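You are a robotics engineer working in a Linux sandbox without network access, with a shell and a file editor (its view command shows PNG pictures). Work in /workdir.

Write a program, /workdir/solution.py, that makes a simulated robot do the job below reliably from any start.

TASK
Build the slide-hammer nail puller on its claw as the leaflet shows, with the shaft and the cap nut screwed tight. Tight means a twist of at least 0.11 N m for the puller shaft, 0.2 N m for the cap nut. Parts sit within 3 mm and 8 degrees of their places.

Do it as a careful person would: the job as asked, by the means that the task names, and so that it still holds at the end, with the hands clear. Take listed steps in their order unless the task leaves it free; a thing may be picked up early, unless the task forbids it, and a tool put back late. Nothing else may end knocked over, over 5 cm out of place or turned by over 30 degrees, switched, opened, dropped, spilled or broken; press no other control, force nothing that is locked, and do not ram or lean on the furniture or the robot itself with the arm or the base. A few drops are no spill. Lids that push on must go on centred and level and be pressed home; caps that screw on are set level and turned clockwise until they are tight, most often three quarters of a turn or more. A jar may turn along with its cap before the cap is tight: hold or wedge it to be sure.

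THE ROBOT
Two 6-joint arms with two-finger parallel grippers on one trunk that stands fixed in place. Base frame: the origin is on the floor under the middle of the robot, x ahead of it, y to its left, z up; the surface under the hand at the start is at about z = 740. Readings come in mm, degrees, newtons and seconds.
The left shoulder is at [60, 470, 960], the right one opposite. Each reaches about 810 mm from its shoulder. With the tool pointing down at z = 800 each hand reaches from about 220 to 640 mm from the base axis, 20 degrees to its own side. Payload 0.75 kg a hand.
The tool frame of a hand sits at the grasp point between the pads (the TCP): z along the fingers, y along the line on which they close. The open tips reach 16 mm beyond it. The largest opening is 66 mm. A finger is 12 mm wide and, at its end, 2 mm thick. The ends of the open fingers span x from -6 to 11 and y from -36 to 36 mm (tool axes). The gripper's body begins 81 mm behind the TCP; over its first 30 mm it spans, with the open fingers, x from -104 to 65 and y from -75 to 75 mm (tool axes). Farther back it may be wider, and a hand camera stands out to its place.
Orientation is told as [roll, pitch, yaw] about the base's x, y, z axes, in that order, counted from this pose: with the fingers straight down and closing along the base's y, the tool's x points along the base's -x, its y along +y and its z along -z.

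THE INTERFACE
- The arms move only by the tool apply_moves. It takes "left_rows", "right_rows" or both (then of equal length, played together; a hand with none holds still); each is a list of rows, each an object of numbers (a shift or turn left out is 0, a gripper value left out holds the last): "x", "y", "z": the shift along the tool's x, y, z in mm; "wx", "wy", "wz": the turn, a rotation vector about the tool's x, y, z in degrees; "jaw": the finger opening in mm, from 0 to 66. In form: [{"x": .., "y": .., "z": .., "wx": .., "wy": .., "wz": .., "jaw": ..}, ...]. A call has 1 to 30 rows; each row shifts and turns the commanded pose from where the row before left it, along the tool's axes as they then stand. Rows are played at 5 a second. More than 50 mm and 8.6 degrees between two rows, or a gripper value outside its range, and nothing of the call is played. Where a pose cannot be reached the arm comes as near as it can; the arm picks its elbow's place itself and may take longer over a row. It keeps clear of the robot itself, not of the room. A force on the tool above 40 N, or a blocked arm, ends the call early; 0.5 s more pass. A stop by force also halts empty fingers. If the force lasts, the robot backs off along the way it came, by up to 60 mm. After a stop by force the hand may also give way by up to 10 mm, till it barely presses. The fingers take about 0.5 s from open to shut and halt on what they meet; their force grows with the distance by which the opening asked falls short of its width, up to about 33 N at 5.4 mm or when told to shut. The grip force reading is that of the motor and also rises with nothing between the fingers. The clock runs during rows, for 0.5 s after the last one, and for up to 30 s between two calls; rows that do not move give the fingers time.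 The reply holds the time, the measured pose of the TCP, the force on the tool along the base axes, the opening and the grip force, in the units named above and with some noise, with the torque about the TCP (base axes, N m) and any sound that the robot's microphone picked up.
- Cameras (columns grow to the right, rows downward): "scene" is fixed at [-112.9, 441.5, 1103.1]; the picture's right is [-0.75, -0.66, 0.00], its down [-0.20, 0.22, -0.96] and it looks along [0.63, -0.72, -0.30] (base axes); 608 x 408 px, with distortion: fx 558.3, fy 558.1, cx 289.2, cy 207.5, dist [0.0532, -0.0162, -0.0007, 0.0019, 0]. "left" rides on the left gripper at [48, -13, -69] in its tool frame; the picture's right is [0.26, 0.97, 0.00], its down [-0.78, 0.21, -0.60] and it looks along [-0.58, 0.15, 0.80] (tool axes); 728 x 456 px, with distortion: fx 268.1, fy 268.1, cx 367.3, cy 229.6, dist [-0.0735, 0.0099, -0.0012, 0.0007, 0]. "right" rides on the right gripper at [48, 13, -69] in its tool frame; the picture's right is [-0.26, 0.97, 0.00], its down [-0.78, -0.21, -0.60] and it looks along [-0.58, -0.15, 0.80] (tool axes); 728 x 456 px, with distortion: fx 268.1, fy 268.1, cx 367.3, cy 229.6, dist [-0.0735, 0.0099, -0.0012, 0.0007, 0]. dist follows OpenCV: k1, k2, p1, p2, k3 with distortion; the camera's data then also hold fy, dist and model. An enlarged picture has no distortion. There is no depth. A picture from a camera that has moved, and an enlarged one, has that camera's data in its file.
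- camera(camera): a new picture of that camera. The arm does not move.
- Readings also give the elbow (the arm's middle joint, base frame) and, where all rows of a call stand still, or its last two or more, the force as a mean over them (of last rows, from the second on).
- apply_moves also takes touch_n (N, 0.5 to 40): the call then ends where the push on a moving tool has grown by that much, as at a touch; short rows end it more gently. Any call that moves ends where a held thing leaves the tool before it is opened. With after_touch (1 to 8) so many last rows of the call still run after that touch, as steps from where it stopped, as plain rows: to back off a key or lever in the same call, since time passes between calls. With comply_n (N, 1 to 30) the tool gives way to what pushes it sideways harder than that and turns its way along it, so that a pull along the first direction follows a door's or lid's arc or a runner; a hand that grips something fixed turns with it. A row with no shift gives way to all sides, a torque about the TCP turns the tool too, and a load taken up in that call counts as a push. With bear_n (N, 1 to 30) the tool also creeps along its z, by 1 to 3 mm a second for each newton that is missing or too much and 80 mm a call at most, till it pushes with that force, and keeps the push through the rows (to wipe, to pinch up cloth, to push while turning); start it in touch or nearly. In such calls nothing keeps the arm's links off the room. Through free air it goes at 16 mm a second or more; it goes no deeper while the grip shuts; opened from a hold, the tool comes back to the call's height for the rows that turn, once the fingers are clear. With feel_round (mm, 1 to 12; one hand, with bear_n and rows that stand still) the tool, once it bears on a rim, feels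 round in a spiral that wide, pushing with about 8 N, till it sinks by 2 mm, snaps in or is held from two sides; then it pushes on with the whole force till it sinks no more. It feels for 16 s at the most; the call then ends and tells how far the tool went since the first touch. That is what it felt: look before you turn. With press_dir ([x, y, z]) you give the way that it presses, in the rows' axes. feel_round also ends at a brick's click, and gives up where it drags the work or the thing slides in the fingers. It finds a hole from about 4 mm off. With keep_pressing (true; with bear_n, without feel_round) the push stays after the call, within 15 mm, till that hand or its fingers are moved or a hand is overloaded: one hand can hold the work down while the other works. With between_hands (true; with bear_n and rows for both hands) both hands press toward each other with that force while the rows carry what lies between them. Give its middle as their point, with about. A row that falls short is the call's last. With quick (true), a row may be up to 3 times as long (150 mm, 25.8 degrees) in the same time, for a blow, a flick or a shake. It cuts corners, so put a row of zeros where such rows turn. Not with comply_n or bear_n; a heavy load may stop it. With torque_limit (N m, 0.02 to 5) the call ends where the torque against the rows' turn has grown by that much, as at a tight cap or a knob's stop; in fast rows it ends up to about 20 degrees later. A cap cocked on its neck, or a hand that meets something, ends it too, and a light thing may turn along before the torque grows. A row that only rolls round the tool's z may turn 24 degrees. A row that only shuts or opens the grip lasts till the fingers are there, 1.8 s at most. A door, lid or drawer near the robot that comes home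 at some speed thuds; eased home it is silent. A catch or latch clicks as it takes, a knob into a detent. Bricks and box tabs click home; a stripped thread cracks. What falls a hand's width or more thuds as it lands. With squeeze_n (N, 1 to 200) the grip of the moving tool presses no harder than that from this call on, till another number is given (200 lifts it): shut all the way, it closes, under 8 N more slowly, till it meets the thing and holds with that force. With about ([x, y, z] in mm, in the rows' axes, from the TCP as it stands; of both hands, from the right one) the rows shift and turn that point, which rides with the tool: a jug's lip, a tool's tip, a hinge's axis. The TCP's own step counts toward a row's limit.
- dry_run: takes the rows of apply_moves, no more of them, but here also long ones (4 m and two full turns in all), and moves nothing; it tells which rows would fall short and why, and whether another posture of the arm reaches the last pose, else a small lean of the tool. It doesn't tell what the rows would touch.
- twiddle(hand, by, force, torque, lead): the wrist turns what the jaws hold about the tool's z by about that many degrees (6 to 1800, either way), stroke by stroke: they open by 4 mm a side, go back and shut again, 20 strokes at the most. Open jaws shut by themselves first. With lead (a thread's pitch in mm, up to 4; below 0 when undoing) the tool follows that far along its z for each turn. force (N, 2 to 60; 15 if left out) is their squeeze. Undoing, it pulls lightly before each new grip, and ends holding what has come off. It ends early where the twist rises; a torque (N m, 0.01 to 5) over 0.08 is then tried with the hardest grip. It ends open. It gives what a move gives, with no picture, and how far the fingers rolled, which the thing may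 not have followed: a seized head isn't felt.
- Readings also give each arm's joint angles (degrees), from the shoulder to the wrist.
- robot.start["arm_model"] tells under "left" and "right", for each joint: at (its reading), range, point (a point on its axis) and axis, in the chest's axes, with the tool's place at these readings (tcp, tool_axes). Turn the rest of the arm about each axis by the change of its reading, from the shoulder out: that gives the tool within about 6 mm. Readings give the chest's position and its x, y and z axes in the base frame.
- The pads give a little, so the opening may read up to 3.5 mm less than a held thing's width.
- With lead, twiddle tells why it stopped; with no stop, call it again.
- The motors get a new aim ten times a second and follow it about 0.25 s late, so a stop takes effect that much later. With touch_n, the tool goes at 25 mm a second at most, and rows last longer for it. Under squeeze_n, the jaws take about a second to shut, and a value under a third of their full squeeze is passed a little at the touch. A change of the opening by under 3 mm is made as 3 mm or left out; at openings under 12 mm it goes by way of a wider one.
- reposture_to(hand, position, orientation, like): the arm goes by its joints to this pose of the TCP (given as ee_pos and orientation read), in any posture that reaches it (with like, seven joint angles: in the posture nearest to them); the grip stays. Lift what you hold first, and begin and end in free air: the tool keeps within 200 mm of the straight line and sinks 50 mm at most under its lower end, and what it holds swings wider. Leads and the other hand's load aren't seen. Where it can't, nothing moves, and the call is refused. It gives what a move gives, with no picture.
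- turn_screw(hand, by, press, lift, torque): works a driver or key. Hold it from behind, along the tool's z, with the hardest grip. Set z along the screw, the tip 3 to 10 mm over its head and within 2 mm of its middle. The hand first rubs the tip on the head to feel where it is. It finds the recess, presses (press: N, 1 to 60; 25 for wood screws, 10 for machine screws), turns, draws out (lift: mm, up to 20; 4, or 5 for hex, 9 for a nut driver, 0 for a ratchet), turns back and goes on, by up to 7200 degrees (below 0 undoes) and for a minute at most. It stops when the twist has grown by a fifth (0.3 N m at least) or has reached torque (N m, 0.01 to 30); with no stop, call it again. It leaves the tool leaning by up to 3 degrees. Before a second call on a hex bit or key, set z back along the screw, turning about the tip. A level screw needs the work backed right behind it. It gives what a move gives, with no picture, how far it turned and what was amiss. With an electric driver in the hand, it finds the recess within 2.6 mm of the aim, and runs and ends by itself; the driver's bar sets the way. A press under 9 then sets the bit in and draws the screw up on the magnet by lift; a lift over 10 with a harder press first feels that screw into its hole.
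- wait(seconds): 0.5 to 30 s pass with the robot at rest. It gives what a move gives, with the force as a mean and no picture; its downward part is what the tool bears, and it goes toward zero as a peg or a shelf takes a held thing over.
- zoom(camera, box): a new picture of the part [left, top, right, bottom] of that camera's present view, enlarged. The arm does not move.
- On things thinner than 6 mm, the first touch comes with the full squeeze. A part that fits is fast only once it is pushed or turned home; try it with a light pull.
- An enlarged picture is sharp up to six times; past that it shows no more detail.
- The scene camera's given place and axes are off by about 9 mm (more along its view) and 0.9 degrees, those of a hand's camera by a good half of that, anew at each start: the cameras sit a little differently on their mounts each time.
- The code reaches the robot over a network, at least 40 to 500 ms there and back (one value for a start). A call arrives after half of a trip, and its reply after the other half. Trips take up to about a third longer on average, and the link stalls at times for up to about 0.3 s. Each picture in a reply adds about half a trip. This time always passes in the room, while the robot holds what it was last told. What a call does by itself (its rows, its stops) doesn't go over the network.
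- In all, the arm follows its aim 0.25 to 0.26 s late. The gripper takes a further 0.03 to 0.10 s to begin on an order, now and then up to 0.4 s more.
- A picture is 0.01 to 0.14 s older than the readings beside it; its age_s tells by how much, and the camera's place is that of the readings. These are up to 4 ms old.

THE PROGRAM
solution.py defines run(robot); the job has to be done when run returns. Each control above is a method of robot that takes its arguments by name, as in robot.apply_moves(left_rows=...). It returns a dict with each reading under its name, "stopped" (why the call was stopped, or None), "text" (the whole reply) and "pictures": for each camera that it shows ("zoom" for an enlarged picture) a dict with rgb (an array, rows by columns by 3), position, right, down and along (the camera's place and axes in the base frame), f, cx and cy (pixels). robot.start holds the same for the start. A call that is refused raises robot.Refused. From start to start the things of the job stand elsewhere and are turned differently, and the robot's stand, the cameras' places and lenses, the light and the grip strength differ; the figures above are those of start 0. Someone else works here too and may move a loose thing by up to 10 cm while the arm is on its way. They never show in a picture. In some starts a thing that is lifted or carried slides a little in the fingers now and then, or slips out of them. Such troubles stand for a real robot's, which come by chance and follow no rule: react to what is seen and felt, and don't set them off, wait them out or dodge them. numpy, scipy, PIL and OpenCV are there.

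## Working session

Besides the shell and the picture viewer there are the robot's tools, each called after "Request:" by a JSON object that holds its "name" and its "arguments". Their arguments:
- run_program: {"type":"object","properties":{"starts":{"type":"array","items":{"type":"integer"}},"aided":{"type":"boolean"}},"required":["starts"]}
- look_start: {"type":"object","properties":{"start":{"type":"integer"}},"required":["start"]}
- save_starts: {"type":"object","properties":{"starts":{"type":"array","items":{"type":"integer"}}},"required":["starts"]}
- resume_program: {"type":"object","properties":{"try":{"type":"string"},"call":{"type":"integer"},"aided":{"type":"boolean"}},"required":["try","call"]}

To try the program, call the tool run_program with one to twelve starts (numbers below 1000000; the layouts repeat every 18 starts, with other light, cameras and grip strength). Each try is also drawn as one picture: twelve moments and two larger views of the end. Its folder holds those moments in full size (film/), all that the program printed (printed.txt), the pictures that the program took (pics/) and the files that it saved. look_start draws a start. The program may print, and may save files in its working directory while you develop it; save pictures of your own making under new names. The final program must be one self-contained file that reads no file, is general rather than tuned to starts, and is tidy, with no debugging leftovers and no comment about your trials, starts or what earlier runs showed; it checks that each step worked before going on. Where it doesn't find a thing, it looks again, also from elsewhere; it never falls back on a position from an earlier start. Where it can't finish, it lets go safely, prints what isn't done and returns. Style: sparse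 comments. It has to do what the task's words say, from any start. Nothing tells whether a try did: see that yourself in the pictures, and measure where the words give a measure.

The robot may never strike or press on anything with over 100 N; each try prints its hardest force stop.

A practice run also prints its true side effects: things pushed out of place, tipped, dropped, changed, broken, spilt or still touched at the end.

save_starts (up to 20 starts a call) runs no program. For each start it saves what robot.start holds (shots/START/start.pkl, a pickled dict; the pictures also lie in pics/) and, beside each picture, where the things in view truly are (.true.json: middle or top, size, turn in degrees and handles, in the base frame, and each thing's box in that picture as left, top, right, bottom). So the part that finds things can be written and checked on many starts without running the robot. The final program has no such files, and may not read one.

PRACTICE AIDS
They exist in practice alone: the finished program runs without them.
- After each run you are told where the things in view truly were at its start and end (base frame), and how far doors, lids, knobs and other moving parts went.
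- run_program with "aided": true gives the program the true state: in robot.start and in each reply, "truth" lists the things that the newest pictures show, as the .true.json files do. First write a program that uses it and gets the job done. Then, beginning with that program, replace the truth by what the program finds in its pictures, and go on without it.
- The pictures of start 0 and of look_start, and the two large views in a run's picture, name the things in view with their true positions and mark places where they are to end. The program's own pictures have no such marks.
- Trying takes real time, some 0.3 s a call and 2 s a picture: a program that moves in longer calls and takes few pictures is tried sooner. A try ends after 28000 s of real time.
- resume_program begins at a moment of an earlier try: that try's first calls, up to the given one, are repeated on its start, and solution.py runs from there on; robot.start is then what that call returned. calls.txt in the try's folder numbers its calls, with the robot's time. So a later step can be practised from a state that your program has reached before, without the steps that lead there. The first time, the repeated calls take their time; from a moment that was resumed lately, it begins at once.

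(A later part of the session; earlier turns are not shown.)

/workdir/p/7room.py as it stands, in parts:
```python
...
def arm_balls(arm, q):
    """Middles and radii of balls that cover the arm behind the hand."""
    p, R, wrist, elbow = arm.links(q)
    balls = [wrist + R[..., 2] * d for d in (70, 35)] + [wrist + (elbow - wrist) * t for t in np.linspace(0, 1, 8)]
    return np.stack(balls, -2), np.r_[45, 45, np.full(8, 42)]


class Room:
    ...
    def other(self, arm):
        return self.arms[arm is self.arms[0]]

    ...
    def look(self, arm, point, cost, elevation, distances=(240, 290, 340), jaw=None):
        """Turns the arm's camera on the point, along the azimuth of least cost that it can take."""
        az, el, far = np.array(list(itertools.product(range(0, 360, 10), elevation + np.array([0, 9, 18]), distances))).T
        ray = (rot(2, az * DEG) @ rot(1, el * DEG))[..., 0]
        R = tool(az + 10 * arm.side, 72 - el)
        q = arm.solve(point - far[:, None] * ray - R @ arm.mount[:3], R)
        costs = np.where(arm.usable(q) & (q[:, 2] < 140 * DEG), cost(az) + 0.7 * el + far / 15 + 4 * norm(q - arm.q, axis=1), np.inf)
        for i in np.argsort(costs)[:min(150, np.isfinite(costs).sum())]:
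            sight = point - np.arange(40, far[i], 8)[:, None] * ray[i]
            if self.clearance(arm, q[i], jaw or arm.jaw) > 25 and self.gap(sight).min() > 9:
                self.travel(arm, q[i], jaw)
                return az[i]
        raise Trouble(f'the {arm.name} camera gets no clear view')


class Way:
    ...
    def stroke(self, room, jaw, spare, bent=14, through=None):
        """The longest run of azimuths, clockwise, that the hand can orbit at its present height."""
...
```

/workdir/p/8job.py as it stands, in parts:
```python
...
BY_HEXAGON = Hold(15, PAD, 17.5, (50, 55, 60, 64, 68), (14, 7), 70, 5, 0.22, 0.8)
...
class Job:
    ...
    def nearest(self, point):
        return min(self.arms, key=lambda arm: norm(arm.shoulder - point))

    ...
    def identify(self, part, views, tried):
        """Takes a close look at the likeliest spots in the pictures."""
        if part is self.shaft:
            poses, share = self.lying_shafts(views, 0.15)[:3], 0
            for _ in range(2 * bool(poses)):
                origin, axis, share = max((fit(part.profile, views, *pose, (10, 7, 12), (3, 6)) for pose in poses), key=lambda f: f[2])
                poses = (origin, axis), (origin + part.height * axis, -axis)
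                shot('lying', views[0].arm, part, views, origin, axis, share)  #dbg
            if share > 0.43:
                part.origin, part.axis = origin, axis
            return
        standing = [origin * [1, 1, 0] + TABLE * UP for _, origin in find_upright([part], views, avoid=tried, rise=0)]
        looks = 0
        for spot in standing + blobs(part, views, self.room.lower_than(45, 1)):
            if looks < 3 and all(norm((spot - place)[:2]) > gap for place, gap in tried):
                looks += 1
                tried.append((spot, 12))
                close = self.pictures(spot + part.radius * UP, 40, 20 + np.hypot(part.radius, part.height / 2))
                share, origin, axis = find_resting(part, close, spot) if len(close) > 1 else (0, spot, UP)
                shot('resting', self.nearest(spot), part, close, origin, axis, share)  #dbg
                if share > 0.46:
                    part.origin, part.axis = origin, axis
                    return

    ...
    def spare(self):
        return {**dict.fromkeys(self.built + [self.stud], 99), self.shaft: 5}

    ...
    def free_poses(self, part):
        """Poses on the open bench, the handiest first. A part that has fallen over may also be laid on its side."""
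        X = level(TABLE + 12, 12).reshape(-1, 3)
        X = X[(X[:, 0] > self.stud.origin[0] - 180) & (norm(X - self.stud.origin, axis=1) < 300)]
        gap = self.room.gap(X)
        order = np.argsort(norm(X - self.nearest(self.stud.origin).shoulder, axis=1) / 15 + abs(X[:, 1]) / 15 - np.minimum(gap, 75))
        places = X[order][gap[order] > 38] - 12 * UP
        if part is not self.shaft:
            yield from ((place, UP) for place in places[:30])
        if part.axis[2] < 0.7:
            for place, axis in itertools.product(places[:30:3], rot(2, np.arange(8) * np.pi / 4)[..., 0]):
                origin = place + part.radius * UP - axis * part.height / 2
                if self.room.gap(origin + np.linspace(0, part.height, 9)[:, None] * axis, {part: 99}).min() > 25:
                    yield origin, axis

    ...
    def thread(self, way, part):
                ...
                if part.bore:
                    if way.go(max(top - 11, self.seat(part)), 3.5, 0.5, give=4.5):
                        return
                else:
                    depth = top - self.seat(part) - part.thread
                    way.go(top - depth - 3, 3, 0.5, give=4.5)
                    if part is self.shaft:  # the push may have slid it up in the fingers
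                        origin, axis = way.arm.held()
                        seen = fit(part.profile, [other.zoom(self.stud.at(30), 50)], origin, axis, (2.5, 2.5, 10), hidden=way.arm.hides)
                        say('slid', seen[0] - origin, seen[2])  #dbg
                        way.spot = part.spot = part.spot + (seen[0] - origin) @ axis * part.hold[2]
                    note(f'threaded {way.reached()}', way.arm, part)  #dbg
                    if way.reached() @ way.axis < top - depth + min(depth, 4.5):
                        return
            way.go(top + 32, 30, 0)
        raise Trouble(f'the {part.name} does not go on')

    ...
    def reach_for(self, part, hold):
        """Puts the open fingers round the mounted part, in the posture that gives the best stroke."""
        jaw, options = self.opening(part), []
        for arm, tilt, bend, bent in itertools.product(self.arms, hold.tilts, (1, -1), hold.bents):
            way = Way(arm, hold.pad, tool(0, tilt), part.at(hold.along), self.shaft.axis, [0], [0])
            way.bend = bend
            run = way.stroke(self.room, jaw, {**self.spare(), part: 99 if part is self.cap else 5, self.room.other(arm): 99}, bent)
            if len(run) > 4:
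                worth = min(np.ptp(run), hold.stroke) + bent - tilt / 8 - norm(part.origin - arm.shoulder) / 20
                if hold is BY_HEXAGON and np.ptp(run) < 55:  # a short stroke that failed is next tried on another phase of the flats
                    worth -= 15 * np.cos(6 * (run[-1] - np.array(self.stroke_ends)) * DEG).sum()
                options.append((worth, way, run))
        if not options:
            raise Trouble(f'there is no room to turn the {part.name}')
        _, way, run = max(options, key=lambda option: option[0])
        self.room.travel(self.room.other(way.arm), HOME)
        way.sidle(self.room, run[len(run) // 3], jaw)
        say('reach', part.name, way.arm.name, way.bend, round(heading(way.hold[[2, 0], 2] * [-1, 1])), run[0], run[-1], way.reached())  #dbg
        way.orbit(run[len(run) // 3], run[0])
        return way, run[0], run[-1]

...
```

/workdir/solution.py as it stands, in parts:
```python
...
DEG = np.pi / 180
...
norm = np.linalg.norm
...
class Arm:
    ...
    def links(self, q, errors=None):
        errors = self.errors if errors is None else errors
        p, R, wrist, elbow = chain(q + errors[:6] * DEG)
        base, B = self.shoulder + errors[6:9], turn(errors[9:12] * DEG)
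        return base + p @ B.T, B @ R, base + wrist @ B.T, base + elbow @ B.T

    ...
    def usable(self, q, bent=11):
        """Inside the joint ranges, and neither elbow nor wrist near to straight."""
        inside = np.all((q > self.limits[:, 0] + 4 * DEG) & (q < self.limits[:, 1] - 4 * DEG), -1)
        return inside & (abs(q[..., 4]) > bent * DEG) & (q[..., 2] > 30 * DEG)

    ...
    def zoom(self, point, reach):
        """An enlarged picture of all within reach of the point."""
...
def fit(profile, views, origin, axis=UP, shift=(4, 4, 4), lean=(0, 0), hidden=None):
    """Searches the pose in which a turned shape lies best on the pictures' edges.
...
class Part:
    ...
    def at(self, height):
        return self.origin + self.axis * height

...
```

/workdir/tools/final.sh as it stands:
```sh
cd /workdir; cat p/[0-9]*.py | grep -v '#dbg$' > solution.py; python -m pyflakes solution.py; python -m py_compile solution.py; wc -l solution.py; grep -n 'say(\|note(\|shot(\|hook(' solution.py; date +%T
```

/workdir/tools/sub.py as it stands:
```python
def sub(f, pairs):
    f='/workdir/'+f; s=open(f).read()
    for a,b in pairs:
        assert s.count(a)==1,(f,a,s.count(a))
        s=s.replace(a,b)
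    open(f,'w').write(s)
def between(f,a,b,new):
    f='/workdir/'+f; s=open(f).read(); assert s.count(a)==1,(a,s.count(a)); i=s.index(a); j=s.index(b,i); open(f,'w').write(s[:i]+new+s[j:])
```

```bash
cd /workdir; python - <<'E'
exec(open('tools/sub.py').read())
sub('p/7room.py',[("    p, R, wrist, elbow = arm.links(q)\n    balls","    _, R, wrist, elbow = arm.links(q)\n    balls"),
("""        costs = np.where(arm.usable(q) & (q[:, 2] < 140 * DEG), cost(az) + 0.7 * el + far / 15 + 4 * norm(q - arm.q, axis=1), np.inf)
""","""        costs = cost(az) + 0.7 * el + far / 15 + 4 * norm(q - arm.q, axis=1)
        costs[~(arm.usable(q) & (q[:, 2] < 140 * DEG))] = np.inf
""")])
sub('p/8job.py',[("""                origin, axis, share = max((fit(part.profile, views, *pose, (10, 7, 12), (3, 6)) for pose in poses), key=lambda f: f[2])
""","""                fits = [fit(part.profile, views, *pose, (10, 7, 12), (3, 6)) for pose in poses]
                origin, axis, share = max(fits, key=lambda f: f[2])
"""),
("""        order = np.argsort(norm(X - self.nearest(self.stud.origin).shoulder, axis=1) / 15 + abs(X[:, 1]) / 15 - np.minimum(gap, 75))
""","""        far = norm(X - self.nearest(self.stud.origin).shoulder, axis=1) + abs(X[:, 1])
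        order = np.argsort(far / 15 - np.minimum(gap, 75))
"""),
("""                        seen = fit(part.profile, [other.zoom(self.stud.at(30), 50)], origin, axis, (2.5, 2.5, 10), hidden=way.arm.hides)
""","""                        view = other.zoom(self.stud.at(30), 50)
                        seen = fit(part.profile, [view], origin, axis, (2.5, 2.5, 10), hidden=way.arm.hides)
"""),
("""            run = way.stroke(self.room, jaw, {**self.spare(), part: 99 if part is self.cap else 5, self.room.other(arm): 99}, bent)
""","""            spare = {**self.spare(), part: 99 if part is self.cap else 5, self.room.other(arm): 99}
            run = way.stroke(self.room, jaw, spare, bent)
"""),
("""                if hold is BY_HEXAGON and np.ptp(run) < 55:  # a short stroke that failed is next tried on another phase of the flats
""","""                if hold is BY_HEXAGON and np.ptp(run) < 55:  # a short stroke that failed next meets the flats elsewhere
""")])
E
sh tools/final.sh 2>&1 | grep -v pyflakes; python tools/lint.py | head -12 | grep -v 'methods \[\]' | cut -c1-200; cp solution.py /workdir/final_a.py
```

```text
1753 solution.py
16:25:27
unused top []
attrs never read set()
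long []
['REACH = np.array([550, 550, 400, 160, 250, 100])  # about how far each joint swings the hand, per radian', "FLIP = 12 * DEG  # the wrist's bend on either side of a flip", "(-60, -25, 38, 36)])  # al
```

Request:
{"name": "run_program", "arguments": {"starts": [200,201,202,203,204,205,206,207,208,209]}}

```text
start 200: the program ran to its end; ended at 1747 s after 903 calls; force stops 0; side effects: none; picture: runs/040_start200/film.png
truly, at the start (base frame, mm): anvil ring middle [595.0, -302.0, 744.0], turned 131.0 degrees; rubber buffer middle [534.0, -66.0, 745.0], turned 124.0 degrees; sliding weight middle [430.0, -274.0, 769.0], turned -27.0 degrees; stop collar middle [346.0, -9.0, 746.0], turned 52.0 degrees; brass ferrule middle [491.0, 76.0, 744.0], turned -45.0 degrees; leather grip middle [287.0, 61.0, 749.0], turned -130.0 degrees; white spacer middle [463.0, -40.0, 744.0], turned 89.0 degrees; leather grip middle [447.0, -344.0, 749.0], turned 138.0 degrees; brass ferrule middle [348.0, -178.0, 744.0], turned 115.0 degrees; puller shaft middle [286.0, -161.0, 760.0], turned 180.0 degrees; cap nut middle [425.0, 14.0, 750.0], turned -114.0 degrees; tote end middle [410.0, -477.0, 827.0], turned -90.0 degrees; puller claw middle [450.0, -131.0, 765.0], turned -90.0 degrees; tote end middle [410.0, -519.0, 827.0], turned -90.0 degrees; wax middle [315.0, 175.0, 749.0], turned -78.0 degrees; pins middle [405.0, 175.0, 749.0], turned -95.0 degrees
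truly, at the end (base frame, mm): anvil ring middle [450.0, -149.0, 796.0], turned 82.0 degrees; rubber buffer middle [450.0, -150.0, 806.0], turned 104.0 degrees; sliding weight middle [450.0, -149.0, 840.0], turned 147.0 degrees; stop collar middle [450.0, -150.0, 921.0], turned -29.0 degrees; brass ferrule middle [450.0, -150.0, 986.0], turned -59.0 degrees; leather grip middle [450.0, -150.0, 972.0], turned 170.0 degrees; white spacer middle [450.0, -150.0, 959.0], turned 144.0 degrees; leather grip middle [450.0, -150.0, 945.0], turned -6.0 degrees; brass ferrule middle [450.0, -150.0, 931.0], turned 160.0 degrees; puller shaft middle [450.0, -150.0, 886.0], turned 24.0 degrees; cap nut middle [450.0, -150.0, 1001.0], turned -40.0 degrees; tote end middle [410.0, -477.0, 827.0], turned -90.0 degrees; tote end middle [410.0, -519.0, 827.0], turned -90.0 degrees; blue card box left front ear middle [324.0, 491.0, 741.0], turned to -0.0 degrees (shut 90.0, open 0.0); cross divider middle [410.0, -561.0, 770.0], turned -90.0 degrees; blue card box inner wall middle [272.0, 380.0, 741.0], turned to 0.0 degrees (shut 90.0, open 0.0)
truly, parts that move: blue card box left front ear turns from 90 (shut) to 0 (open) degrees: -0 at the start, -0 to -0 on the way, -0 at the end; blue card box inner wall turns from 90 (shut) to 0 (open) degrees: 0 at the start, 0 to 0 on the way, 0 at the end; blue card box wall top turns from 90 (shut) to 0 (open) degrees: -0 at the start, -0 to -0 on the way, -0 at the end; blue card box front wall turns from 90 (shut) to 0 (open) degrees: -0 at the start, -0 to -0 on the way, -0 at the end; blue card box right front ear turns from 90 (shut) to 0 (open) degrees: -0 at the start, -0 to -0 on the way, -0 at the end; blue card box right back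 ear turns from 90 (shut) to 0 (open) degrees: 0 at the start, 0 to 0 on the way, 0 at the end; blue card box back wall turns from 90 (shut) to 0 (open) degrees: -0 at the start, -0 to -0 on the way, -0 at the end; blue card box right side turns from 90 (shut) to 0 (open) degrees: 0 at the start, 0 to 0 on the way, 0 at the end
The puller shaft is tight: the twist rose to 0.36 N m.
Trying again: the cap nut is no longer where it was.
The cap nut is tight: the twist rose to 0.48 N m.
The nail puller is built.

start 201: the program ran to its end; ended at 1390 s after 954 calls; force stops 0; side effects: none; picture: runs/040_start201/film.png
truly, at the start (base frame, mm): anvil ring middle [348.0, -203.0, 744.0], turned -141.0 degrees; rubber buffer middle [415.0, -226.0, 745.0], turned -145.0 degrees; sliding weight middle [552.0, -125.0, 769.0], turned 16.0 degrees; stop collar middle [295.0, 152.0, 746.0], turned -28.0 degrees; brass ferrule middle [493.0, -229.0, 744.0], turned 82.0 degrees; leather grip middle [466.0, 18.0, 749.0], turned -124.0 degrees; white spacer middle [322.0, -263.0, 744.0], turned 14.0 degrees; leather grip middle [437.0, -290.0, 749.0], turned 112.0 degrees; brass ferrule middle [491.0, -281.0, 744.0], turned 82.0 degrees; puller shaft middle [286.0, -111.0, 760.0], turned 180.0 degrees; cap nut middle [284.0, 42.0, 750.0], turned 44.0 degrees; puller claw middle [450.0, -81.0, 765.0], turned -90.0 degrees; wax middle [315.0, 225.0, 749.0], turned -78.0 degrees; pins middle [405.0, 225.0, 749.0], turned -95.0 degrees; tote end middle [410.0, -427.0, 827.0], turned -90.0 degrees; brads middle [495.0, 220.0, 749.0], turned -81.0 degrees
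truly, at the end (base frame, mm): anvil ring middle [450.0, -100.0, 796.0], turned 165.0 degrees; rubber buffer middle [449.0, -100.0, 806.0], turned -134.0 degrees; sliding weight middle [449.0, -100.0, 840.0], turned -38.0 degrees; stop collar middle [450.0, -100.0, 921.0], turned -68.0 degrees; brass ferrule middle [450.0, -100.0, 986.0], turned -40.0 degrees; leather grip middle [450.0, -100.0, 945.0], turned -96.0 degrees; white spacer middle [450.0, -100.0, 959.0], turned 173.0 degrees; leather grip middle [450.0, -100.0, 972.0], turned -88.0 degrees; brass ferrule middle [450.0, -100.0, 931.0], turned -22.0 degrees; puller shaft middle [450.0, -100.0, 886.0], turned 37.0 degrees; cap nut middle [450.0, -100.0, 1001.0], turned -38.0 degrees; tote end middle [410.0, -469.0, 827.0], turned -90.0 degrees; tote end middle [410.0, -427.0, 827.0], turned -90.0 degrees; cross divider middle [410.0, -511.0, 770.0], turned -90.0 degrees; blue card box inner wall middle [272.0, 430.0, 741.0], turned to 0.0 degrees (shut 90.0, open 0.0); cross divider middle [410.0, -553.0, 770.0], turned -90.0 degrees
truly, parts that move: blue card box inner wall turns from 90 (shut) to 0 (open) degrees: 0 at the start, 0 to 0 on the way, 0 at the end; blue card box wall top turns from 90 (shut) to 0 (open) degrees: -0 at the start, -0 to -0 on the way, -0 at the end; blue card box front wall turns from 90 (shut) to 0 (open) degrees: -0 at the start, -0 to -0 on the way, -0 at the end; blue card box left front ear turns from 90 (shut) to 0 (open) degrees: -0 at the start, -0 to -0 on the way, -0 at the end; blue card box right front ear turns from 90 (shut) to 0 (open) degrees: -0 at the start, -0 to -0 on the way, -0 at the end; blue card box right back ear turns from 90 (shut) to 0 (open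) degrees: 0 at the start, 0 to 0 on the way, 0 at the end; blue card box right side turns from 90 (shut) to 0 (open) degrees: 0 at the start, 0 to 0 on the way, 0 at the end; blue card box right lid wing turns from 90 (shut) to 0 (open) degrees: 0 at the start, 0 to 0 on the way, 0 at the end
The puller shaft is tight: the twist rose to 0.33 N m.
The cap nut is tight: the twist rose to 0.46 N m.
The nail puller is built.

start 202: the program ran to its end; ended at 1419 s after 915 calls; force stops 0; side effects: none; picture: runs/040_start202/film.png
truly, at the start (base frame, mm): anvil ring middle [489.0, 46.0, 744.0], turned 76.0 degrees; rubber buffer middle [563.0, -147.0, 745.0], turned 163.0 degrees; sliding weight middle [559.0, -205.0, 769.0], turned 71.0 degrees; stop collar middle [548.0, 100.0, 746.0], turned 29.0 degrees; brass ferrule middle [379.0, -116.0, 744.0], turned 30.0 degrees; leather grip middle [458.0, 139.0, 749.0], turned -86.0 degrees; white spacer middle [335.0, -58.0, 744.0], turned -102.0 degrees; leather grip middle [455.0, -195.0, 749.0], turned 35.0 degrees; brass ferrule middle [397.0, 30.0, 744.0], turned 172.0 degrees; puller shaft middle [286.0, -111.0, 760.0], turned 180.0 degrees; cap nut middle [423.0, -280.0, 750.0], turned -166.0 degrees; tote end middle [410.0, -427.0, 827.0], turned -90.0 degrees; tote end middle [410.0, -469.0, 827.0], turned -90.0 degrees; cross divider middle [410.0, -511.0, 770.0], turned -90.0 degrees; cross divider middle [410.0, -553.0, 770.0], turned -90.0 degrees; handle rod middle [559.0, -510.0, 762.0], turned 0.0 degrees
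truly, at the end (base frame, mm): anvil ring middle [451.0, -100.0, 796.0], turned 79.0 degrees; rubber buffer middle [450.0, -101.0, 806.0], turned 104.0 degrees; sliding weight middle [451.0, -101.0, 840.0], turned 23.0 degrees; stop collar middle [450.0, -101.0, 921.0], turned 77.0 degrees; brass ferrule middle [450.0, -100.0, 931.0], turned 61.0 degrees; leather grip middle [450.0, -100.0, 972.0], turned -166.0 degrees; white spacer middle [450.0, -100.0, 959.0], turned 129.0 degrees; leather grip middle [450.0, -100.0, 945.0], turned -37.0 degrees; brass ferrule middle [450.0, -100.0, 986.0], turned 170.0 degrees; puller shaft middle [450.0, -100.0, 886.0], turned 26.0 degrees; cap nut middle [450.0, -100.0, 1001.0], turned 37.0 degrees; tote end middle [410.0, -469.0, 827.0], turned -90.0 degrees; tote end middle [410.0, -427.0, 827.0], turned -90.0 degrees; cross divider middle [410.0, -511.0, 770.0], turned -90.0 degrees; cross divider middle [410.0, -553.0, 770.0], turned -90.0 degrees; blue card box inner wall middle [272.0, 430.0, 741.0], turned to 0.0 degrees (shut 90.0, open 0.0)
truly, parts that move: blue card box inner wall turns from 90 (shut) to 0 (open) degrees: 0 at the start, 0 to 0 on the way, 0 at the end; blue card box wall top turns from 90 (shut) to 0 (open) degrees: -0 at the start, -0 to -0 on the way, -0 at the end; blue card box right front ear turns from 90 (shut) to 0 (open) degrees: -0 at the start, -0 to -0 on the way, -0 at the end; blue card box front wall turns from 90 (shut) to 0 (open) degrees: -0 at the start, -0 to -0 on the way, -0 at the end; blue card box right back ear turns from 90 (shut) to 0 (open) degrees: 0 at the start, 0 to 0 on the way, 0 at the end; blue card box right side turns from 90 (shut) to 0 (open) degrees: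 0 at the start, 0 to 0 on the way, 0 at the end; blue card box right lid wing turns from 90 (shut) to 0 (open) degrees: 0 at the start, 0 to 0 on the way, 0 at the end; blue card box back wall turns from 90 (shut) to 0 (open) degrees: -0 at the start, -0 to -0 on the way, -0 at the end
The puller shaft is tight: the twist rose to 0.35 N m.
The cap nut is tight: the twist rose to 0.38 N m.
The nail puller is built.

start 203: the program ran to its end; ended at 1324 s after 899 calls; force stops 0; side effects: none; picture: runs/040_start203/film.png
truly, at the start (base frame, mm): anvil ring middle [522.0, -183.0, 744.0], turned -119.0 degrees; rubber buffer middle [436.0, 119.0, 745.0], turned 52.0 degrees; sliding weight middle [460.0, -252.0, 769.0], turned 2.0 degrees; stop collar middle [369.0, -14.0, 746.0], turned -152.0 degrees; brass ferrule middle [588.0, -116.0, 744.0], turned 6.0 degrees; leather grip middle [408.0, 42.0, 749.0], turned 16.0 degrees; white spacer middle [535.0, -277.0, 744.0], turned -40.0 degrees; leather grip middle [513.0, 29.0, 749.0], turned 60.0 degrees; brass ferrule middle [533.0, -108.0, 744.0], turned 108.0 degrees; puller shaft middle [286.0, -111.0, 760.0], turned 180.0 degrees; cap nut middle [346.0, 95.0, 750.0], turned -157.0 degrees; tote end middle [410.0, -427.0, 827.0], turned -90.0 degrees; tote end middle [410.0, -469.0, 827.0], turned -90.0 degrees; cross divider middle [410.0, -511.0, 770.0], turned -90.0 degrees; cross divider middle [410.0, -553.0, 770.0], turned -90.0 degrees; wax middle [315.0, 225.0, 749.0], turned -78.0 degrees
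truly, at the end (base frame, mm): anvil ring middle [450.0, -99.0, 796.0], turned 176.0 degrees; rubber buffer middle [450.0, -99.0, 806.0], turned -10.0 degrees; sliding weight middle [450.0, -99.0, 840.0], turned -6.0 degrees; stop collar middle [450.0, -99.0, 921.0], turned -96.0 degrees; brass ferrule middle [450.0, -99.0, 986.0], turned -5.0 degrees; leather grip middle [450.0, -99.0, 945.0], turned -3.0 degrees; white spacer middle [450.0, -99.0, 959.0], turned 96.0 degrees; leather grip middle [450.0, -99.0, 972.0], turned 109.0 degrees; brass ferrule middle [450.0, -99.0, 931.0], turned 43.0 degrees; puller shaft middle [450.0, -99.0, 886.0], turned 24.0 degrees; cap nut middle [450.0, -100.0, 1001.0], turned 164.0 degrees; tote end middle [410.0, -469.0, 827.0], turned -90.0 degrees; tote end middle [410.0, -427.0, 827.0], turned -90.0 degrees; cross divider middle [410.0, -511.0, 770.0], turned -90.0 degrees; cross divider middle [410.0, -553.0, 770.0], turned -90.0 degrees; blue card box middle [419.0, 430.0, 741.0], turned -90.0 degrees
truly, parts that move: blue card box inner wall turns from 90 (shut) to 0 (open) degrees: 0 at the start, 0 to 0 on the way, 0 at the end; blue card box wall top turns from 90 (shut) to 0 (open) degrees: -0 at the start, -0 to -0 on the way, -0 at the end; blue card box front wall turns from 90 (shut) to 0 (open) degrees: -0 at the start, -0 to -0 on the way, -0 at the end; blue card box right front ear turns from 90 (shut) to 0 (open) degrees: -0 at the start, -0 to -0 on the way, -0 at the end; blue card box right back ear turns from 90 (shut) to 0 (open) degrees: 0 at the start, 0 to 0 on the way, 0 at the end; blue card box right side turns from 90 (shut) to 0 (open) degrees: 0 at the start, 0 to 0 on the way, 0 at the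 end; blue card box right lid wing turns from 90 (shut) to 0 (open) degrees: 0 at the start, 0 to 0 on the way, 0 at the end; blue card box back wall turns from 90 (shut) to 0 (open) degrees: -0 at the start, -0 to -0 on the way, -0 at the end
The puller shaft is tight: the twist rose to 0.40 N m.
The cap nut is tight: the twist rose to 0.39 N m.
The nail puller is built.

start 204: the program ran to its end; ended at 1486 s after 914 calls; force stops 0; side effects: none; picture: runs/040_start204/film.png
truly, at the start (base frame, mm): anvil ring middle [340.0, -77.0, 744.0], turned 148.0 degrees; rubber buffer middle [449.0, 67.0, 745.0], turned 78.0 degrees; sliding weight middle [585.0, -219.0, 769.0], turned -50.0 degrees; stop collar middle [521.0, 35.0, 746.0], turned -62.0 degrees; brass ferrule middle [567.0, -113.0, 744.0], turned -124.0 degrees; leather grip middle [397.0, 13.0, 749.0], turned 21.0 degrees; white spacer middle [518.0, 110.0, 744.0], turned 170.0 degrees; leather grip middle [385.0, -219.0, 749.0], turned 173.0 degrees; brass ferrule middle [491.0, -287.0, 744.0], turned 125.0 degrees; puller shaft middle [286.0, -111.0, 760.0], turned 180.0 degrees; cap nut middle [344.0, 59.0, 750.0], turned -139.0 degrees; tote end middle [410.0, -427.0, 827.0], turned -90.0 degrees; wax middle [315.0, 225.0, 749.0], turned -78.0 degrees; tote end middle [410.0, -469.0, 827.0], turned -90.0 degrees; pins middle [405.0, 225.0, 749.0], turned -95.0 degrees; puller claw middle [450.0, -81.0, 765.0], turned -90.0 degrees
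truly, at the end (base frame, mm): anvil ring middle [450.0, -100.0, 796.0], turned -135.0 degrees; rubber buffer middle [450.0, -100.0, 806.0], turned 128.0 degrees; sliding weight middle [449.0, -100.0, 840.0], turned -25.0 degrees; stop collar middle [450.0, -100.0, 921.0], turned -58.0 degrees; brass ferrule middle [450.0, -100.0, 986.0], turned -170.0 degrees; leather grip middle [450.0, -100.0, 945.0], turned 73.0 degrees; white spacer middle [450.0, -100.0, 959.0], turned 83.0 degrees; leather grip middle [450.0, -100.0, 972.0], turned 15.0 degrees; brass ferrule middle [450.0, -100.0, 931.0], turned -62.0 degrees; puller shaft middle [450.0, -100.0, 886.0], turned 32.0 degrees; cap nut middle [450.0, -100.0, 1001.0], turned 168.0 degrees; tote end middle [410.0, -469.0, 827.0], turned -90.0 degrees; tote end middle [410.0, -427.0, 827.0], turned -90.0 degrees; cross divider middle [410.0, -511.0, 770.0], turned -90.0 degrees; blue card box inner wall middle [272.0, 430.0, 741.0], turned to 0.0 degrees (shut 90.0, open 0.0); blue card box wall top middle [299.0, 430.0, 741.0], turned to -0.0 degrees (shut 90.0, open 0.0)
truly, parts that move: blue card box inner wall turns from 90 (shut) to 0 (open) degrees: 0 at the start, 0 to 0 on the way, 0 at the end; blue card box wall top turns from 90 (shut) to 0 (open) degrees: -0 at the start, -0 to -0 on the way, -0 at the end; blue card box front wall turns from 90 (shut) to 0 (open) degrees: -0 at the start, -0 to -0 on the way, -0 at the end; blue card box right front ear turns from 90 (shut) to 0 (open) degrees: -0 at the start, -0 to -0 on the way, -0 at the end; blue card box right back ear turns from 90 (shut) to 0 (open) degrees: 0 at the start, 0 to 0 on the way, 0 at the end; blue card box right side turns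 from 90 (shut) to 0 (open) degrees: 0 at the start, 0 to 0 on the way, 0 at the end; blue card box right lid wing turns from 90 (shut) to 0 (open) degrees: 0 at the start, 0 to 0 on the way, 0 at the end; blue card box back wall turns from 90 (shut) to 0 (open) degrees: -0 at the start, -0 to -0 on the way, -0 at the end
The puller shaft is tight: the twist rose to 0.49 N m.
Trying again: the stop collar slipped out of the fingers.
Trying again: the brass ferrule slipped out of the fingers.
The cap nut is tight: the twist rose to 0.32 N m.
The nail puller is built.

start 205: the program ran to its end; ended at 1459 s after 892 calls; force stops 0; side effects: none; picture: runs/040_start205/film.png
truly, at the start (base frame, mm): anvil ring middle [591.0, -147.0, 744.0], turned -132.0 degrees; rubber buffer middle [399.0, 92.0, 745.0], turned -106.0 degrees; sliding weight middle [538.0, -254.0, 769.0], turned 14.0 degrees; stop collar middle [528.0, 67.0, 746.0], turned 148.0 degrees; brass ferrule middle [461.0, 16.0, 744.0], turned -32.0 degrees; leather grip middle [578.0, -70.0, 749.0], turned -46.0 degrees; white spacer middle [349.0, -183.0, 744.0], turned -6.0 degrees; leather grip middle [582.0, 13.0, 749.0], turned 0.0 degrees; brass ferrule middle [388.0, 5.0, 744.0], turned -179.0 degrees; puller shaft middle [286.0, -111.0, 760.0], turned 180.0 degrees; cap nut middle [470.0, -230.0, 750.0], turned -62.0 degrees; tote end middle [410.0, -427.0, 827.0], turned -90.0 degrees; tote end middle [410.0, -469.0, 827.0], turned -90.0 degrees; cross divider middle [410.0, -511.0, 770.0], turned -90.0 degrees; wax middle [315.0, 225.0, 749.0], turned -78.0 degrees; puller claw middle [450.0, -81.0, 765.0], turned -90.0 degrees
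truly, at the end (base frame, mm): anvil ring middle [450.0, -100.0, 796.0], turned -157.0 degrees; rubber buffer middle [450.0, -101.0, 806.0], turned -121.0 degrees; sliding weight middle [450.0, -100.0, 840.0], turned 47.0 degrees; stop collar middle [450.0, -101.0, 921.0], turned 123.0 degrees; brass ferrule middle [450.0, -101.0, 986.0], turned 18.0 degrees; leather grip middle [450.0, -101.0, 972.0], turned -76.0 degrees; white spacer middle [450.0, -100.0, 959.0], turned -110.0 degrees; leather grip middle [450.0, -101.0, 945.0], turned 6.0 degrees; brass ferrule middle [450.0, -101.0, 931.0], turned -163.0 degrees; puller shaft middle [450.0, -100.0, 886.0], turned 27.0 degrees; cap nut middle [450.0, -100.0, 1001.0], turned 113.0 degrees; tote end middle [410.0, -469.0, 827.0], turned -90.0 degrees; tote end middle [410.0, -427.0, 827.0], turned -90.0 degrees; cross divider middle [410.0, -511.0, 770.0], turned -90.0 degrees; blue card box inner wall middle [272.0, 430.0, 741.0], turned to 0.0 degrees (shut 90.0, open 0.0); blue card box wall top middle [299.0, 430.0, 741.0], turned to -0.0 degrees (shut 90.0, open 0.0)
truly, parts that move: blue card box inner wall turns from 90 (shut) to 0 (open) degrees: 0 at the start, 0 to 0 on the way, 0 at the end; blue card box wall top turns from 90 (shut) to 0 (open) degrees: -0 at the start, -0 to -0 on the way, -0 at the end; blue card box right front ear turns from 90 (shut) to 0 (open) degrees: -0 at the start, -0 to -0 on the way, -0 at the end; blue card box front wall turns from 90 (shut) to 0 (open) degrees: -0 at the start, -0 to -0 on the way, -0 at the end; blue card box right back ear turns from 90 (shut) to 0 (open) degrees: 0 at the start, 0 to 0 on the way, 0 at the end; blue card box right side turns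 from 90 (shut) to 0 (open) degrees: 0 at the start, 0 to 0 on the way, 0 at the end; blue card box right lid wing turns from 90 (shut) to 0 (open) degrees: 0 at the start, 0 to 0 on the way, 0 at the end; blue card box back wall turns from 90 (shut) to 0 (open) degrees: -0 at the start, -0 to -0 on the way, -0 at the end
The puller shaft is tight: the twist rose to 0.25 N m.
Trying again: the white spacer is no longer where it was.
The cap nut is tight: the twist rose to 0.48 N m.
The nail puller is built.

start 206: the program ran to its end; ended at 1333 s after 891 calls; force stops 0; side effects: none; picture: runs/040_start206/film.png
truly, at the start (base frame, mm): anvil ring middle [552.0, -237.0, 744.0], turned 180.0 degrees; rubber buffer middle [513.0, -46.0, 745.0], turned 42.0 degrees; sliding weight middle [423.0, -306.0, 769.0], turned -34.0 degrees; stop collar middle [436.0, -243.0, 746.0], turned -5.0 degrees; brass ferrule middle [410.0, -115.0, 744.0], turned -29.0 degrees; leather grip middle [383.0, -189.0, 749.0], turned 70.0 degrees; white spacer middle [499.0, -241.0, 744.0], turned 11.0 degrees; leather grip middle [535.0, -298.0, 749.0], turned -50.0 degrees; brass ferrule middle [317.0, 41.0, 744.0], turned 140.0 degrees; puller shaft middle [336.0, -161.0, 760.0], turned 180.0 degrees; cap nut middle [510.0, 76.0, 750.0], turned -152.0 degrees; wax middle [365.0, 175.0, 749.0], turned -78.0 degrees; pins middle [455.0, 175.0, 749.0], turned -95.0 degrees; tote end middle [460.0, -477.0, 827.0], turned -90.0 degrees; blue card box right front ear middle [374.0, 269.0, 741.0], turned to -0.0 degrees (shut 90.0, open 0.0); brads middle [545.0, 170.0, 749.0], turned -81.0 degrees
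truly, at the end (base frame, mm): anvil ring middle [500.0, -146.0, 796.0], turned -84.0 degrees; rubber buffer middle [500.0, -147.0, 806.0], turned 57.0 degrees; sliding weight middle [500.0, -147.0, 840.0], turned 132.0 degrees; stop collar middle [500.0, -146.0, 921.0], turned -55.0 degrees; brass ferrule middle [500.0, -146.0, 931.0], turned 7.0 degrees; leather grip middle [500.0, -146.0, 945.0], turned -31.0 degrees; white spacer middle [500.0, -146.0, 959.0], turned -72.0 degrees; leather grip middle [500.0, -146.0, 972.0], turned -128.0 degrees; brass ferrule middle [500.0, -146.0, 986.0], turned 81.0 degrees; puller shaft middle [500.0, -146.0, 886.0], turned 34.0 degrees; cap nut middle [500.0, -146.0, 1001.0], turned 164.0 degrees; tote end middle [460.0, -477.0, 827.0], turned -90.0 degrees; tote end middle [460.0, -519.0, 827.0], turned -90.0 degrees; cross divider middle [460.0, -561.0, 770.0], turned -90.0 degrees; cross divider middle [460.0, -603.0, 770.0], turned -90.0 degrees; wax middle [365.0, 175.0, 749.0], turned -78.0 degrees
truly, parts that move: blue card box right front ear turns from 90 (shut) to 0 (open) degrees: -0 at the start, -0 to -0 on the way, -0 at the end; blue card box left front ear turns from 90 (shut) to 0 (open) degrees: -0 at the start, -0 to -0 on the way, -0 at the end; blue card box inner wall turns from 90 (shut) to 0 (open) degrees: 0 at the start, 0 to 0 on the way, 0 at the end; blue card box wall top turns from 90 (shut) to 0 (open) degrees: -0 at the start, -0 to -0 on the way, -0 at the end; blue card box front wall turns from 90 (shut) to 0 (open) degrees: -0 at the start, -0 to -0 on the way, -0 at the end; blue card box right side turns from 90 (shut) to 0 (open) degrees: 0 at the start, 0 to 0 on the way, 0 at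 the end; blue card box right back ear turns from 90 (shut) to 0 (open) degrees: 0 at the start, 0 to 0 on the way, 0 at the end; blue card box back wall turns from 90 (shut) to 0 (open) degrees: -0 at the start, -0 to -0 on the way, -0 at the end
The puller shaft is tight: the twist rose to 0.39 N m.
Trying again: the cap nut is no longer where it was.
The cap nut is tight: the twist rose to 0.38 N m.
Stopped: no hand can push the claw back in its slot. Not done: setting the claw back in its slot

start 207: the program ran to its end; ended at 1320 s after 889 calls; force stops 0; side effects: none; picture: runs/040_start207/film.png
truly, at the start (base frame, mm): anvil ring middle [272.0, -298.0, 744.0], turned 4.0 degrees; rubber buffer middle [233.0, -211.0, 745.0], turned -72.0 degrees; sliding weight middle [462.0, -326.0, 769.0], turned -56.0 degrees; stop collar middle [535.0, -5.0, 746.0], turned -31.0 degrees; brass ferrule middle [351.0, -111.0, 744.0], turned -18.0 degrees; leather grip middle [587.0, -88.0, 749.0], turned 39.0 degrees; white spacer middle [458.0, -27.0, 744.0], turned -66.0 degrees; leather grip middle [593.0, -229.0, 749.0], turned -42.0 degrees; brass ferrule middle [504.0, -254.0, 744.0], turned -104.0 degrees; puller shaft middle [286.0, -161.0, 760.0], turned 180.0 degrees; cap nut middle [359.0, 16.0, 750.0], turned -179.0 degrees; tote end middle [410.0, -477.0, 827.0], turned -90.0 degrees; tote end middle [410.0, -519.0, 827.0], turned -90.0 degrees; wax middle [315.0, 175.0, 749.0], turned -78.0 degrees; pins middle [405.0, 175.0, 749.0], turned -95.0 degrees; puller claw middle [450.0, -131.0, 765.0], turned -90.0 degrees
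truly, at the end (base frame, mm): anvil ring middle [450.0, -151.0, 796.0], turned -177.0 degrees; rubber buffer middle [450.0, -150.0, 806.0], turned 178.0 degrees; sliding weight middle [450.0, -150.0, 840.0], turned 151.0 degrees; stop collar middle [450.0, -150.0, 921.0], turned -24.0 degrees; brass ferrule middle [450.0, -150.0, 931.0], turned 13.0 degrees; leather grip middle [450.0, -150.0, 972.0], turned 6.0 degrees; white spacer middle [450.0, -150.0, 959.0], turned -51.0 degrees; leather grip middle [450.0, -150.0, 945.0], turned -4.0 degrees; brass ferrule middle [450.0, -150.0, 986.0], turned 119.0 degrees; puller shaft middle [450.0, -150.0, 886.0], turned 26.0 degrees; cap nut middle [450.0, -150.0, 1001.0], turned 100.0 degrees; tote end middle [410.0, -477.0, 827.0], turned -90.0 degrees; tote end middle [410.0, -519.0, 827.0], turned -90.0 degrees; blue card box left front ear middle [324.0, 491.0, 741.0], turned to -0.0 degrees (shut 90.0, open 0.0); cross divider middle [410.0, -561.0, 770.0], turned -90.0 degrees; blue card box inner wall middle [272.0, 380.0, 741.0], turned to 0.0 degrees (shut 90.0, open 0.0)
truly, parts that move: blue card box left front ear turns from 90 (shut) to 0 (open) degrees: -0 at the start, -0 to -0 on the way, -0 at the end; blue card box inner wall turns from 90 (shut) to 0 (open) degrees: 0 at the start, 0 to 0 on the way, 0 at the end; blue card box wall top turns from 90 (shut) to 0 (open) degrees: -0 at the start, -0 to -0 on the way, -0 at the end; blue card box front wall turns from 90 (shut) to 0 (open) degrees: -0 at the start, -0 to -0 on the way, -0 at the end; blue card box right front ear turns from 90 (shut) to 0 (open) degrees: -0 at the start, -0 to -0 on the way, -0 at the end; blue card box right back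 ear turns from 90 (shut) to 0 (open) degrees: 0 at the start, 0 to 0 on the way, 0 at the end; blue card box back wall turns from 90 (shut) to 0 (open) degrees: -0 at the start, -0 to -0 on the way, -0 at the end; blue card box right side turns from 90 (shut) to 0 (open) degrees: 0 at the start, 0 to 0 on the way, 0 at the end
The puller shaft is tight: the twist rose to 0.36 N m.
The cap nut is tight: the twist rose to 0.40 N m.
The nail puller is built.

start 208: the program ran to its end; ended at 1591 s after 1032 calls; force stops 0; side effects: none; picture: runs/040_start208/film.png
truly, at the start (base frame, mm): anvil ring middle [253.0, 85.0, 744.0], turned 91.0 degrees; rubber buffer middle [496.0, 56.0, 745.0], turned 42.0 degrees; sliding weight middle [354.0, -168.0, 769.0], turned 87.0 degrees; stop collar middle [574.0, 215.0, 746.0], turned 104.0 degrees; brass ferrule middle [451.0, -230.0, 744.0], turned -27.0 degrees; leather grip middle [370.0, 134.0, 749.0], turned 151.0 degrees; white spacer middle [536.0, -189.0, 744.0], turned 172.0 degrees; leather grip middle [548.0, -27.0, 749.0], turned -158.0 degrees; brass ferrule middle [546.0, -89.0, 744.0], turned -22.0 degrees; puller shaft middle [286.0, -111.0, 760.0], turned 180.0 degrees; cap nut middle [354.0, -32.0, 750.0], turned -155.0 degrees; tote end middle [410.0, -427.0, 827.0], turned -90.0 degrees; tote end middle [410.0, -469.0, 827.0], turned -90.0 degrees; cross divider middle [410.0, -511.0, 770.0], turned -90.0 degrees; cross divider middle [410.0, -553.0, 770.0], turned -90.0 degrees; handle rod middle [559.0, -510.0, 762.0], turned 0.0 degrees
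truly, at the end (base frame, mm): anvil ring middle [449.0, -101.0, 796.0], turned -97.0 degrees; rubber buffer middle [449.0, -101.0, 806.0], turned 141.0 degrees; sliding weight middle [449.0, -101.0, 840.0], turned -35.0 degrees; stop collar middle [450.0, -100.0, 921.0], turned 52.0 degrees; brass ferrule middle [450.0, -101.0, 986.0], turned 173.0 degrees; leather grip middle [450.0, -100.0, 972.0], turned 117.0 degrees; white spacer middle [450.0, -100.0, 959.0], turned 140.0 degrees; leather grip middle [450.0, -100.0, 945.0], turned -155.0 degrees; brass ferrule middle [450.0, -100.0, 931.0], turned -1.0 degrees; puller shaft middle [450.0, -100.0, 886.0], turned 25.0 degrees; cap nut middle [450.0, -101.0, 1001.0], turned -134.0 degrees; tote end middle [410.0, -469.0, 827.0], turned -90.0 degrees; tote end middle [410.0, -427.0, 827.0], turned -90.0 degrees; cross divider middle [410.0, -511.0, 770.0], turned -90.0 degrees; blue card box wall top middle [299.0, 430.0, 741.0], turned to -0.0 degrees (shut 90.0, open 0.0); blue card box front wall middle [326.0, 430.0, 741.0], turned to -0.0 degrees (shut 90.0, open 0.0)
truly, parts that move: blue card box inner wall turns from 90 (shut) to 0 (open) degrees: 0 at the start, 0 to 0 on the way, 0 at the end; blue card box wall top turns from 90 (shut) to 0 (open) degrees: -0 at the start, -0 to -0 on the way, -0 at the end; blue card box right front ear turns from 90 (shut) to 0 (open) degrees: -0 at the start, -0 to -0 on the way, -0 at the end; blue card box front wall turns from 90 (shut) to 0 (open) degrees: -0 at the start, -0 to -0 on the way, -0 at the end; blue card box right back ear turns from 90 (shut) to 0 (open) degrees: 0 at the start, 0 to 0 on the way, 0 at the end; blue card box right side turns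 from 90 (shut) to 0 (open) degrees: 0 at the start, 0 to 0 on the way, 0 at the end; blue card box right lid wing turns from 90 (shut) to 0 (open) degrees: 0 at the start, 0 to 0 on the way, 0 at the end; blue card box back wall turns from 90 (shut) to 0 (open) degrees: -0 at the start, -0 to -0 on the way, -0 at the end
Trying again: the brass ferrule slipped out of the fingers.
The puller shaft is tight: the twist rose to 0.46 N m.
Trying again: the stop collar slipped out of the fingers.
The cap nut is tight: the twist rose to 0.39 N m.
The nail puller is built.

start 209: the program ran to its end; ended at 1560 s after 888 calls; force stops 0; side effects: none; picture: runs/040_start209/film.png
truly, at the start (base frame, mm): anvil ring middle [446.0, -270.0, 744.0], turned 60.0 degrees; rubber buffer middle [529.0, 3.0, 745.0], turned 9.0 degrees; sliding weight middle [421.0, -201.0, 769.0], turned -72.0 degrees; stop collar middle [497.0, 118.0, 746.0], turned 27.0 degrees; brass ferrule middle [560.0, -87.0, 744.0], turned -92.0 degrees; leather grip middle [537.0, 56.0, 749.0], turned -7.0 degrees; white spacer middle [451.0, 59.0, 744.0], turned 170.0 degrees; leather grip middle [552.0, -154.0, 749.0], turned -23.0 degrees; brass ferrule middle [238.0, -169.0, 744.0], turned 26.0 degrees; puller shaft middle [286.0, -110.0, 760.0], turned -180.0 degrees; cap nut middle [331.0, 23.0, 750.0], turned 173.0 degrees; wax middle [315.0, 225.0, 749.0], turned -78.0 degrees; pins middle [405.0, 225.0, 749.0], turned -95.0 degrees; tote end middle [410.0, -427.0, 827.0], turned -90.0 degrees; puller claw middle [450.0, -81.0, 765.0], turned -90.0 degrees; brads middle [495.0, 220.0, 749.0], turned -81.0 degrees
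truly, at the end (base frame, mm): anvil ring middle [450.0, -100.0, 796.0], turned 27.0 degrees; rubber buffer middle [450.0, -100.0, 806.0], turned -14.0 degrees; sliding weight middle [449.0, -99.0, 840.0], turned 143.0 degrees; stop collar middle [450.0, -100.0, 921.0], turned -55.0 degrees; brass ferrule middle [450.0, -100.0, 986.0], turned -125.0 degrees; leather grip middle [450.0, -100.0, 945.0], turned -58.0 degrees; white spacer middle [450.0, -100.0, 959.0], turned 153.0 degrees; leather grip middle [450.0, -100.0, 972.0], turned -47.0 degrees; puller shaft middle [450.0, -100.0, 886.0], turned 25.0 degrees; cap nut middle [450.0, -100.0, 1001.0], turned 36.0 degrees; tote end middle [410.0, -469.0, 827.0], turned -90.0 degrees; tote end middle [410.0, -427.0, 827.0], turned -90.0 degrees; cross divider middle [410.0, -511.0, 770.0], turned -90.0 degrees; blue card box inner wall middle [272.0, 430.0, 741.0], turned to 0.0 degrees (shut 90.0, open 0.0); blue card box wall top middle [298.0, 430.0, 741.0], turned to -0.0 degrees (shut 90.0, open 0.0); blue card box front wall middle [326.0, 430.0, 741.0], turned to -0.0 degrees (shut 90.0, open 0.0)
truly, parts that move: blue card box inner wall turns from 90 (shut) to 0 (open) degrees: 0 at the start, 0 to 0 on the way, 0 at the end; blue card box wall top turns from 90 (shut) to 0 (open) degrees: -0 at the start, -0 to -0 on the way, -0 at the end; blue card box front wall turns from 90 (shut) to 0 (open) degrees: -0 at the start, -0 to -0 on the way, -0 at the end; blue card box left front ear turns from 90 (shut) to 0 (open) degrees: -0 at the start, -0 to -0 on the way, -0 at the end; blue card box right front ear turns from 90 (shut) to 0 (open) degrees: -0 at the start, -0 to -0 on the way, -0 at the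 end; blue card box right back ear turns from 90 (shut) to 0 (open) degrees: 0 at the start, 0 to 0 on the way, 0 at the end; blue card box right side turns from 90 (shut) to 0 (open) degrees: 0 at the start, 0 to 0 on the way, 0 at the end; blue card box right lid wing turns from 90 (shut) to 0 (open) degrees: 0 at the start, 0 to 0 on the way, 0 at the end
The puller shaft is tight: the twist rose to 0.47 N m.
The cap nut is tight: the twist rose to 0.44 N m.
The nail puller is built.
```

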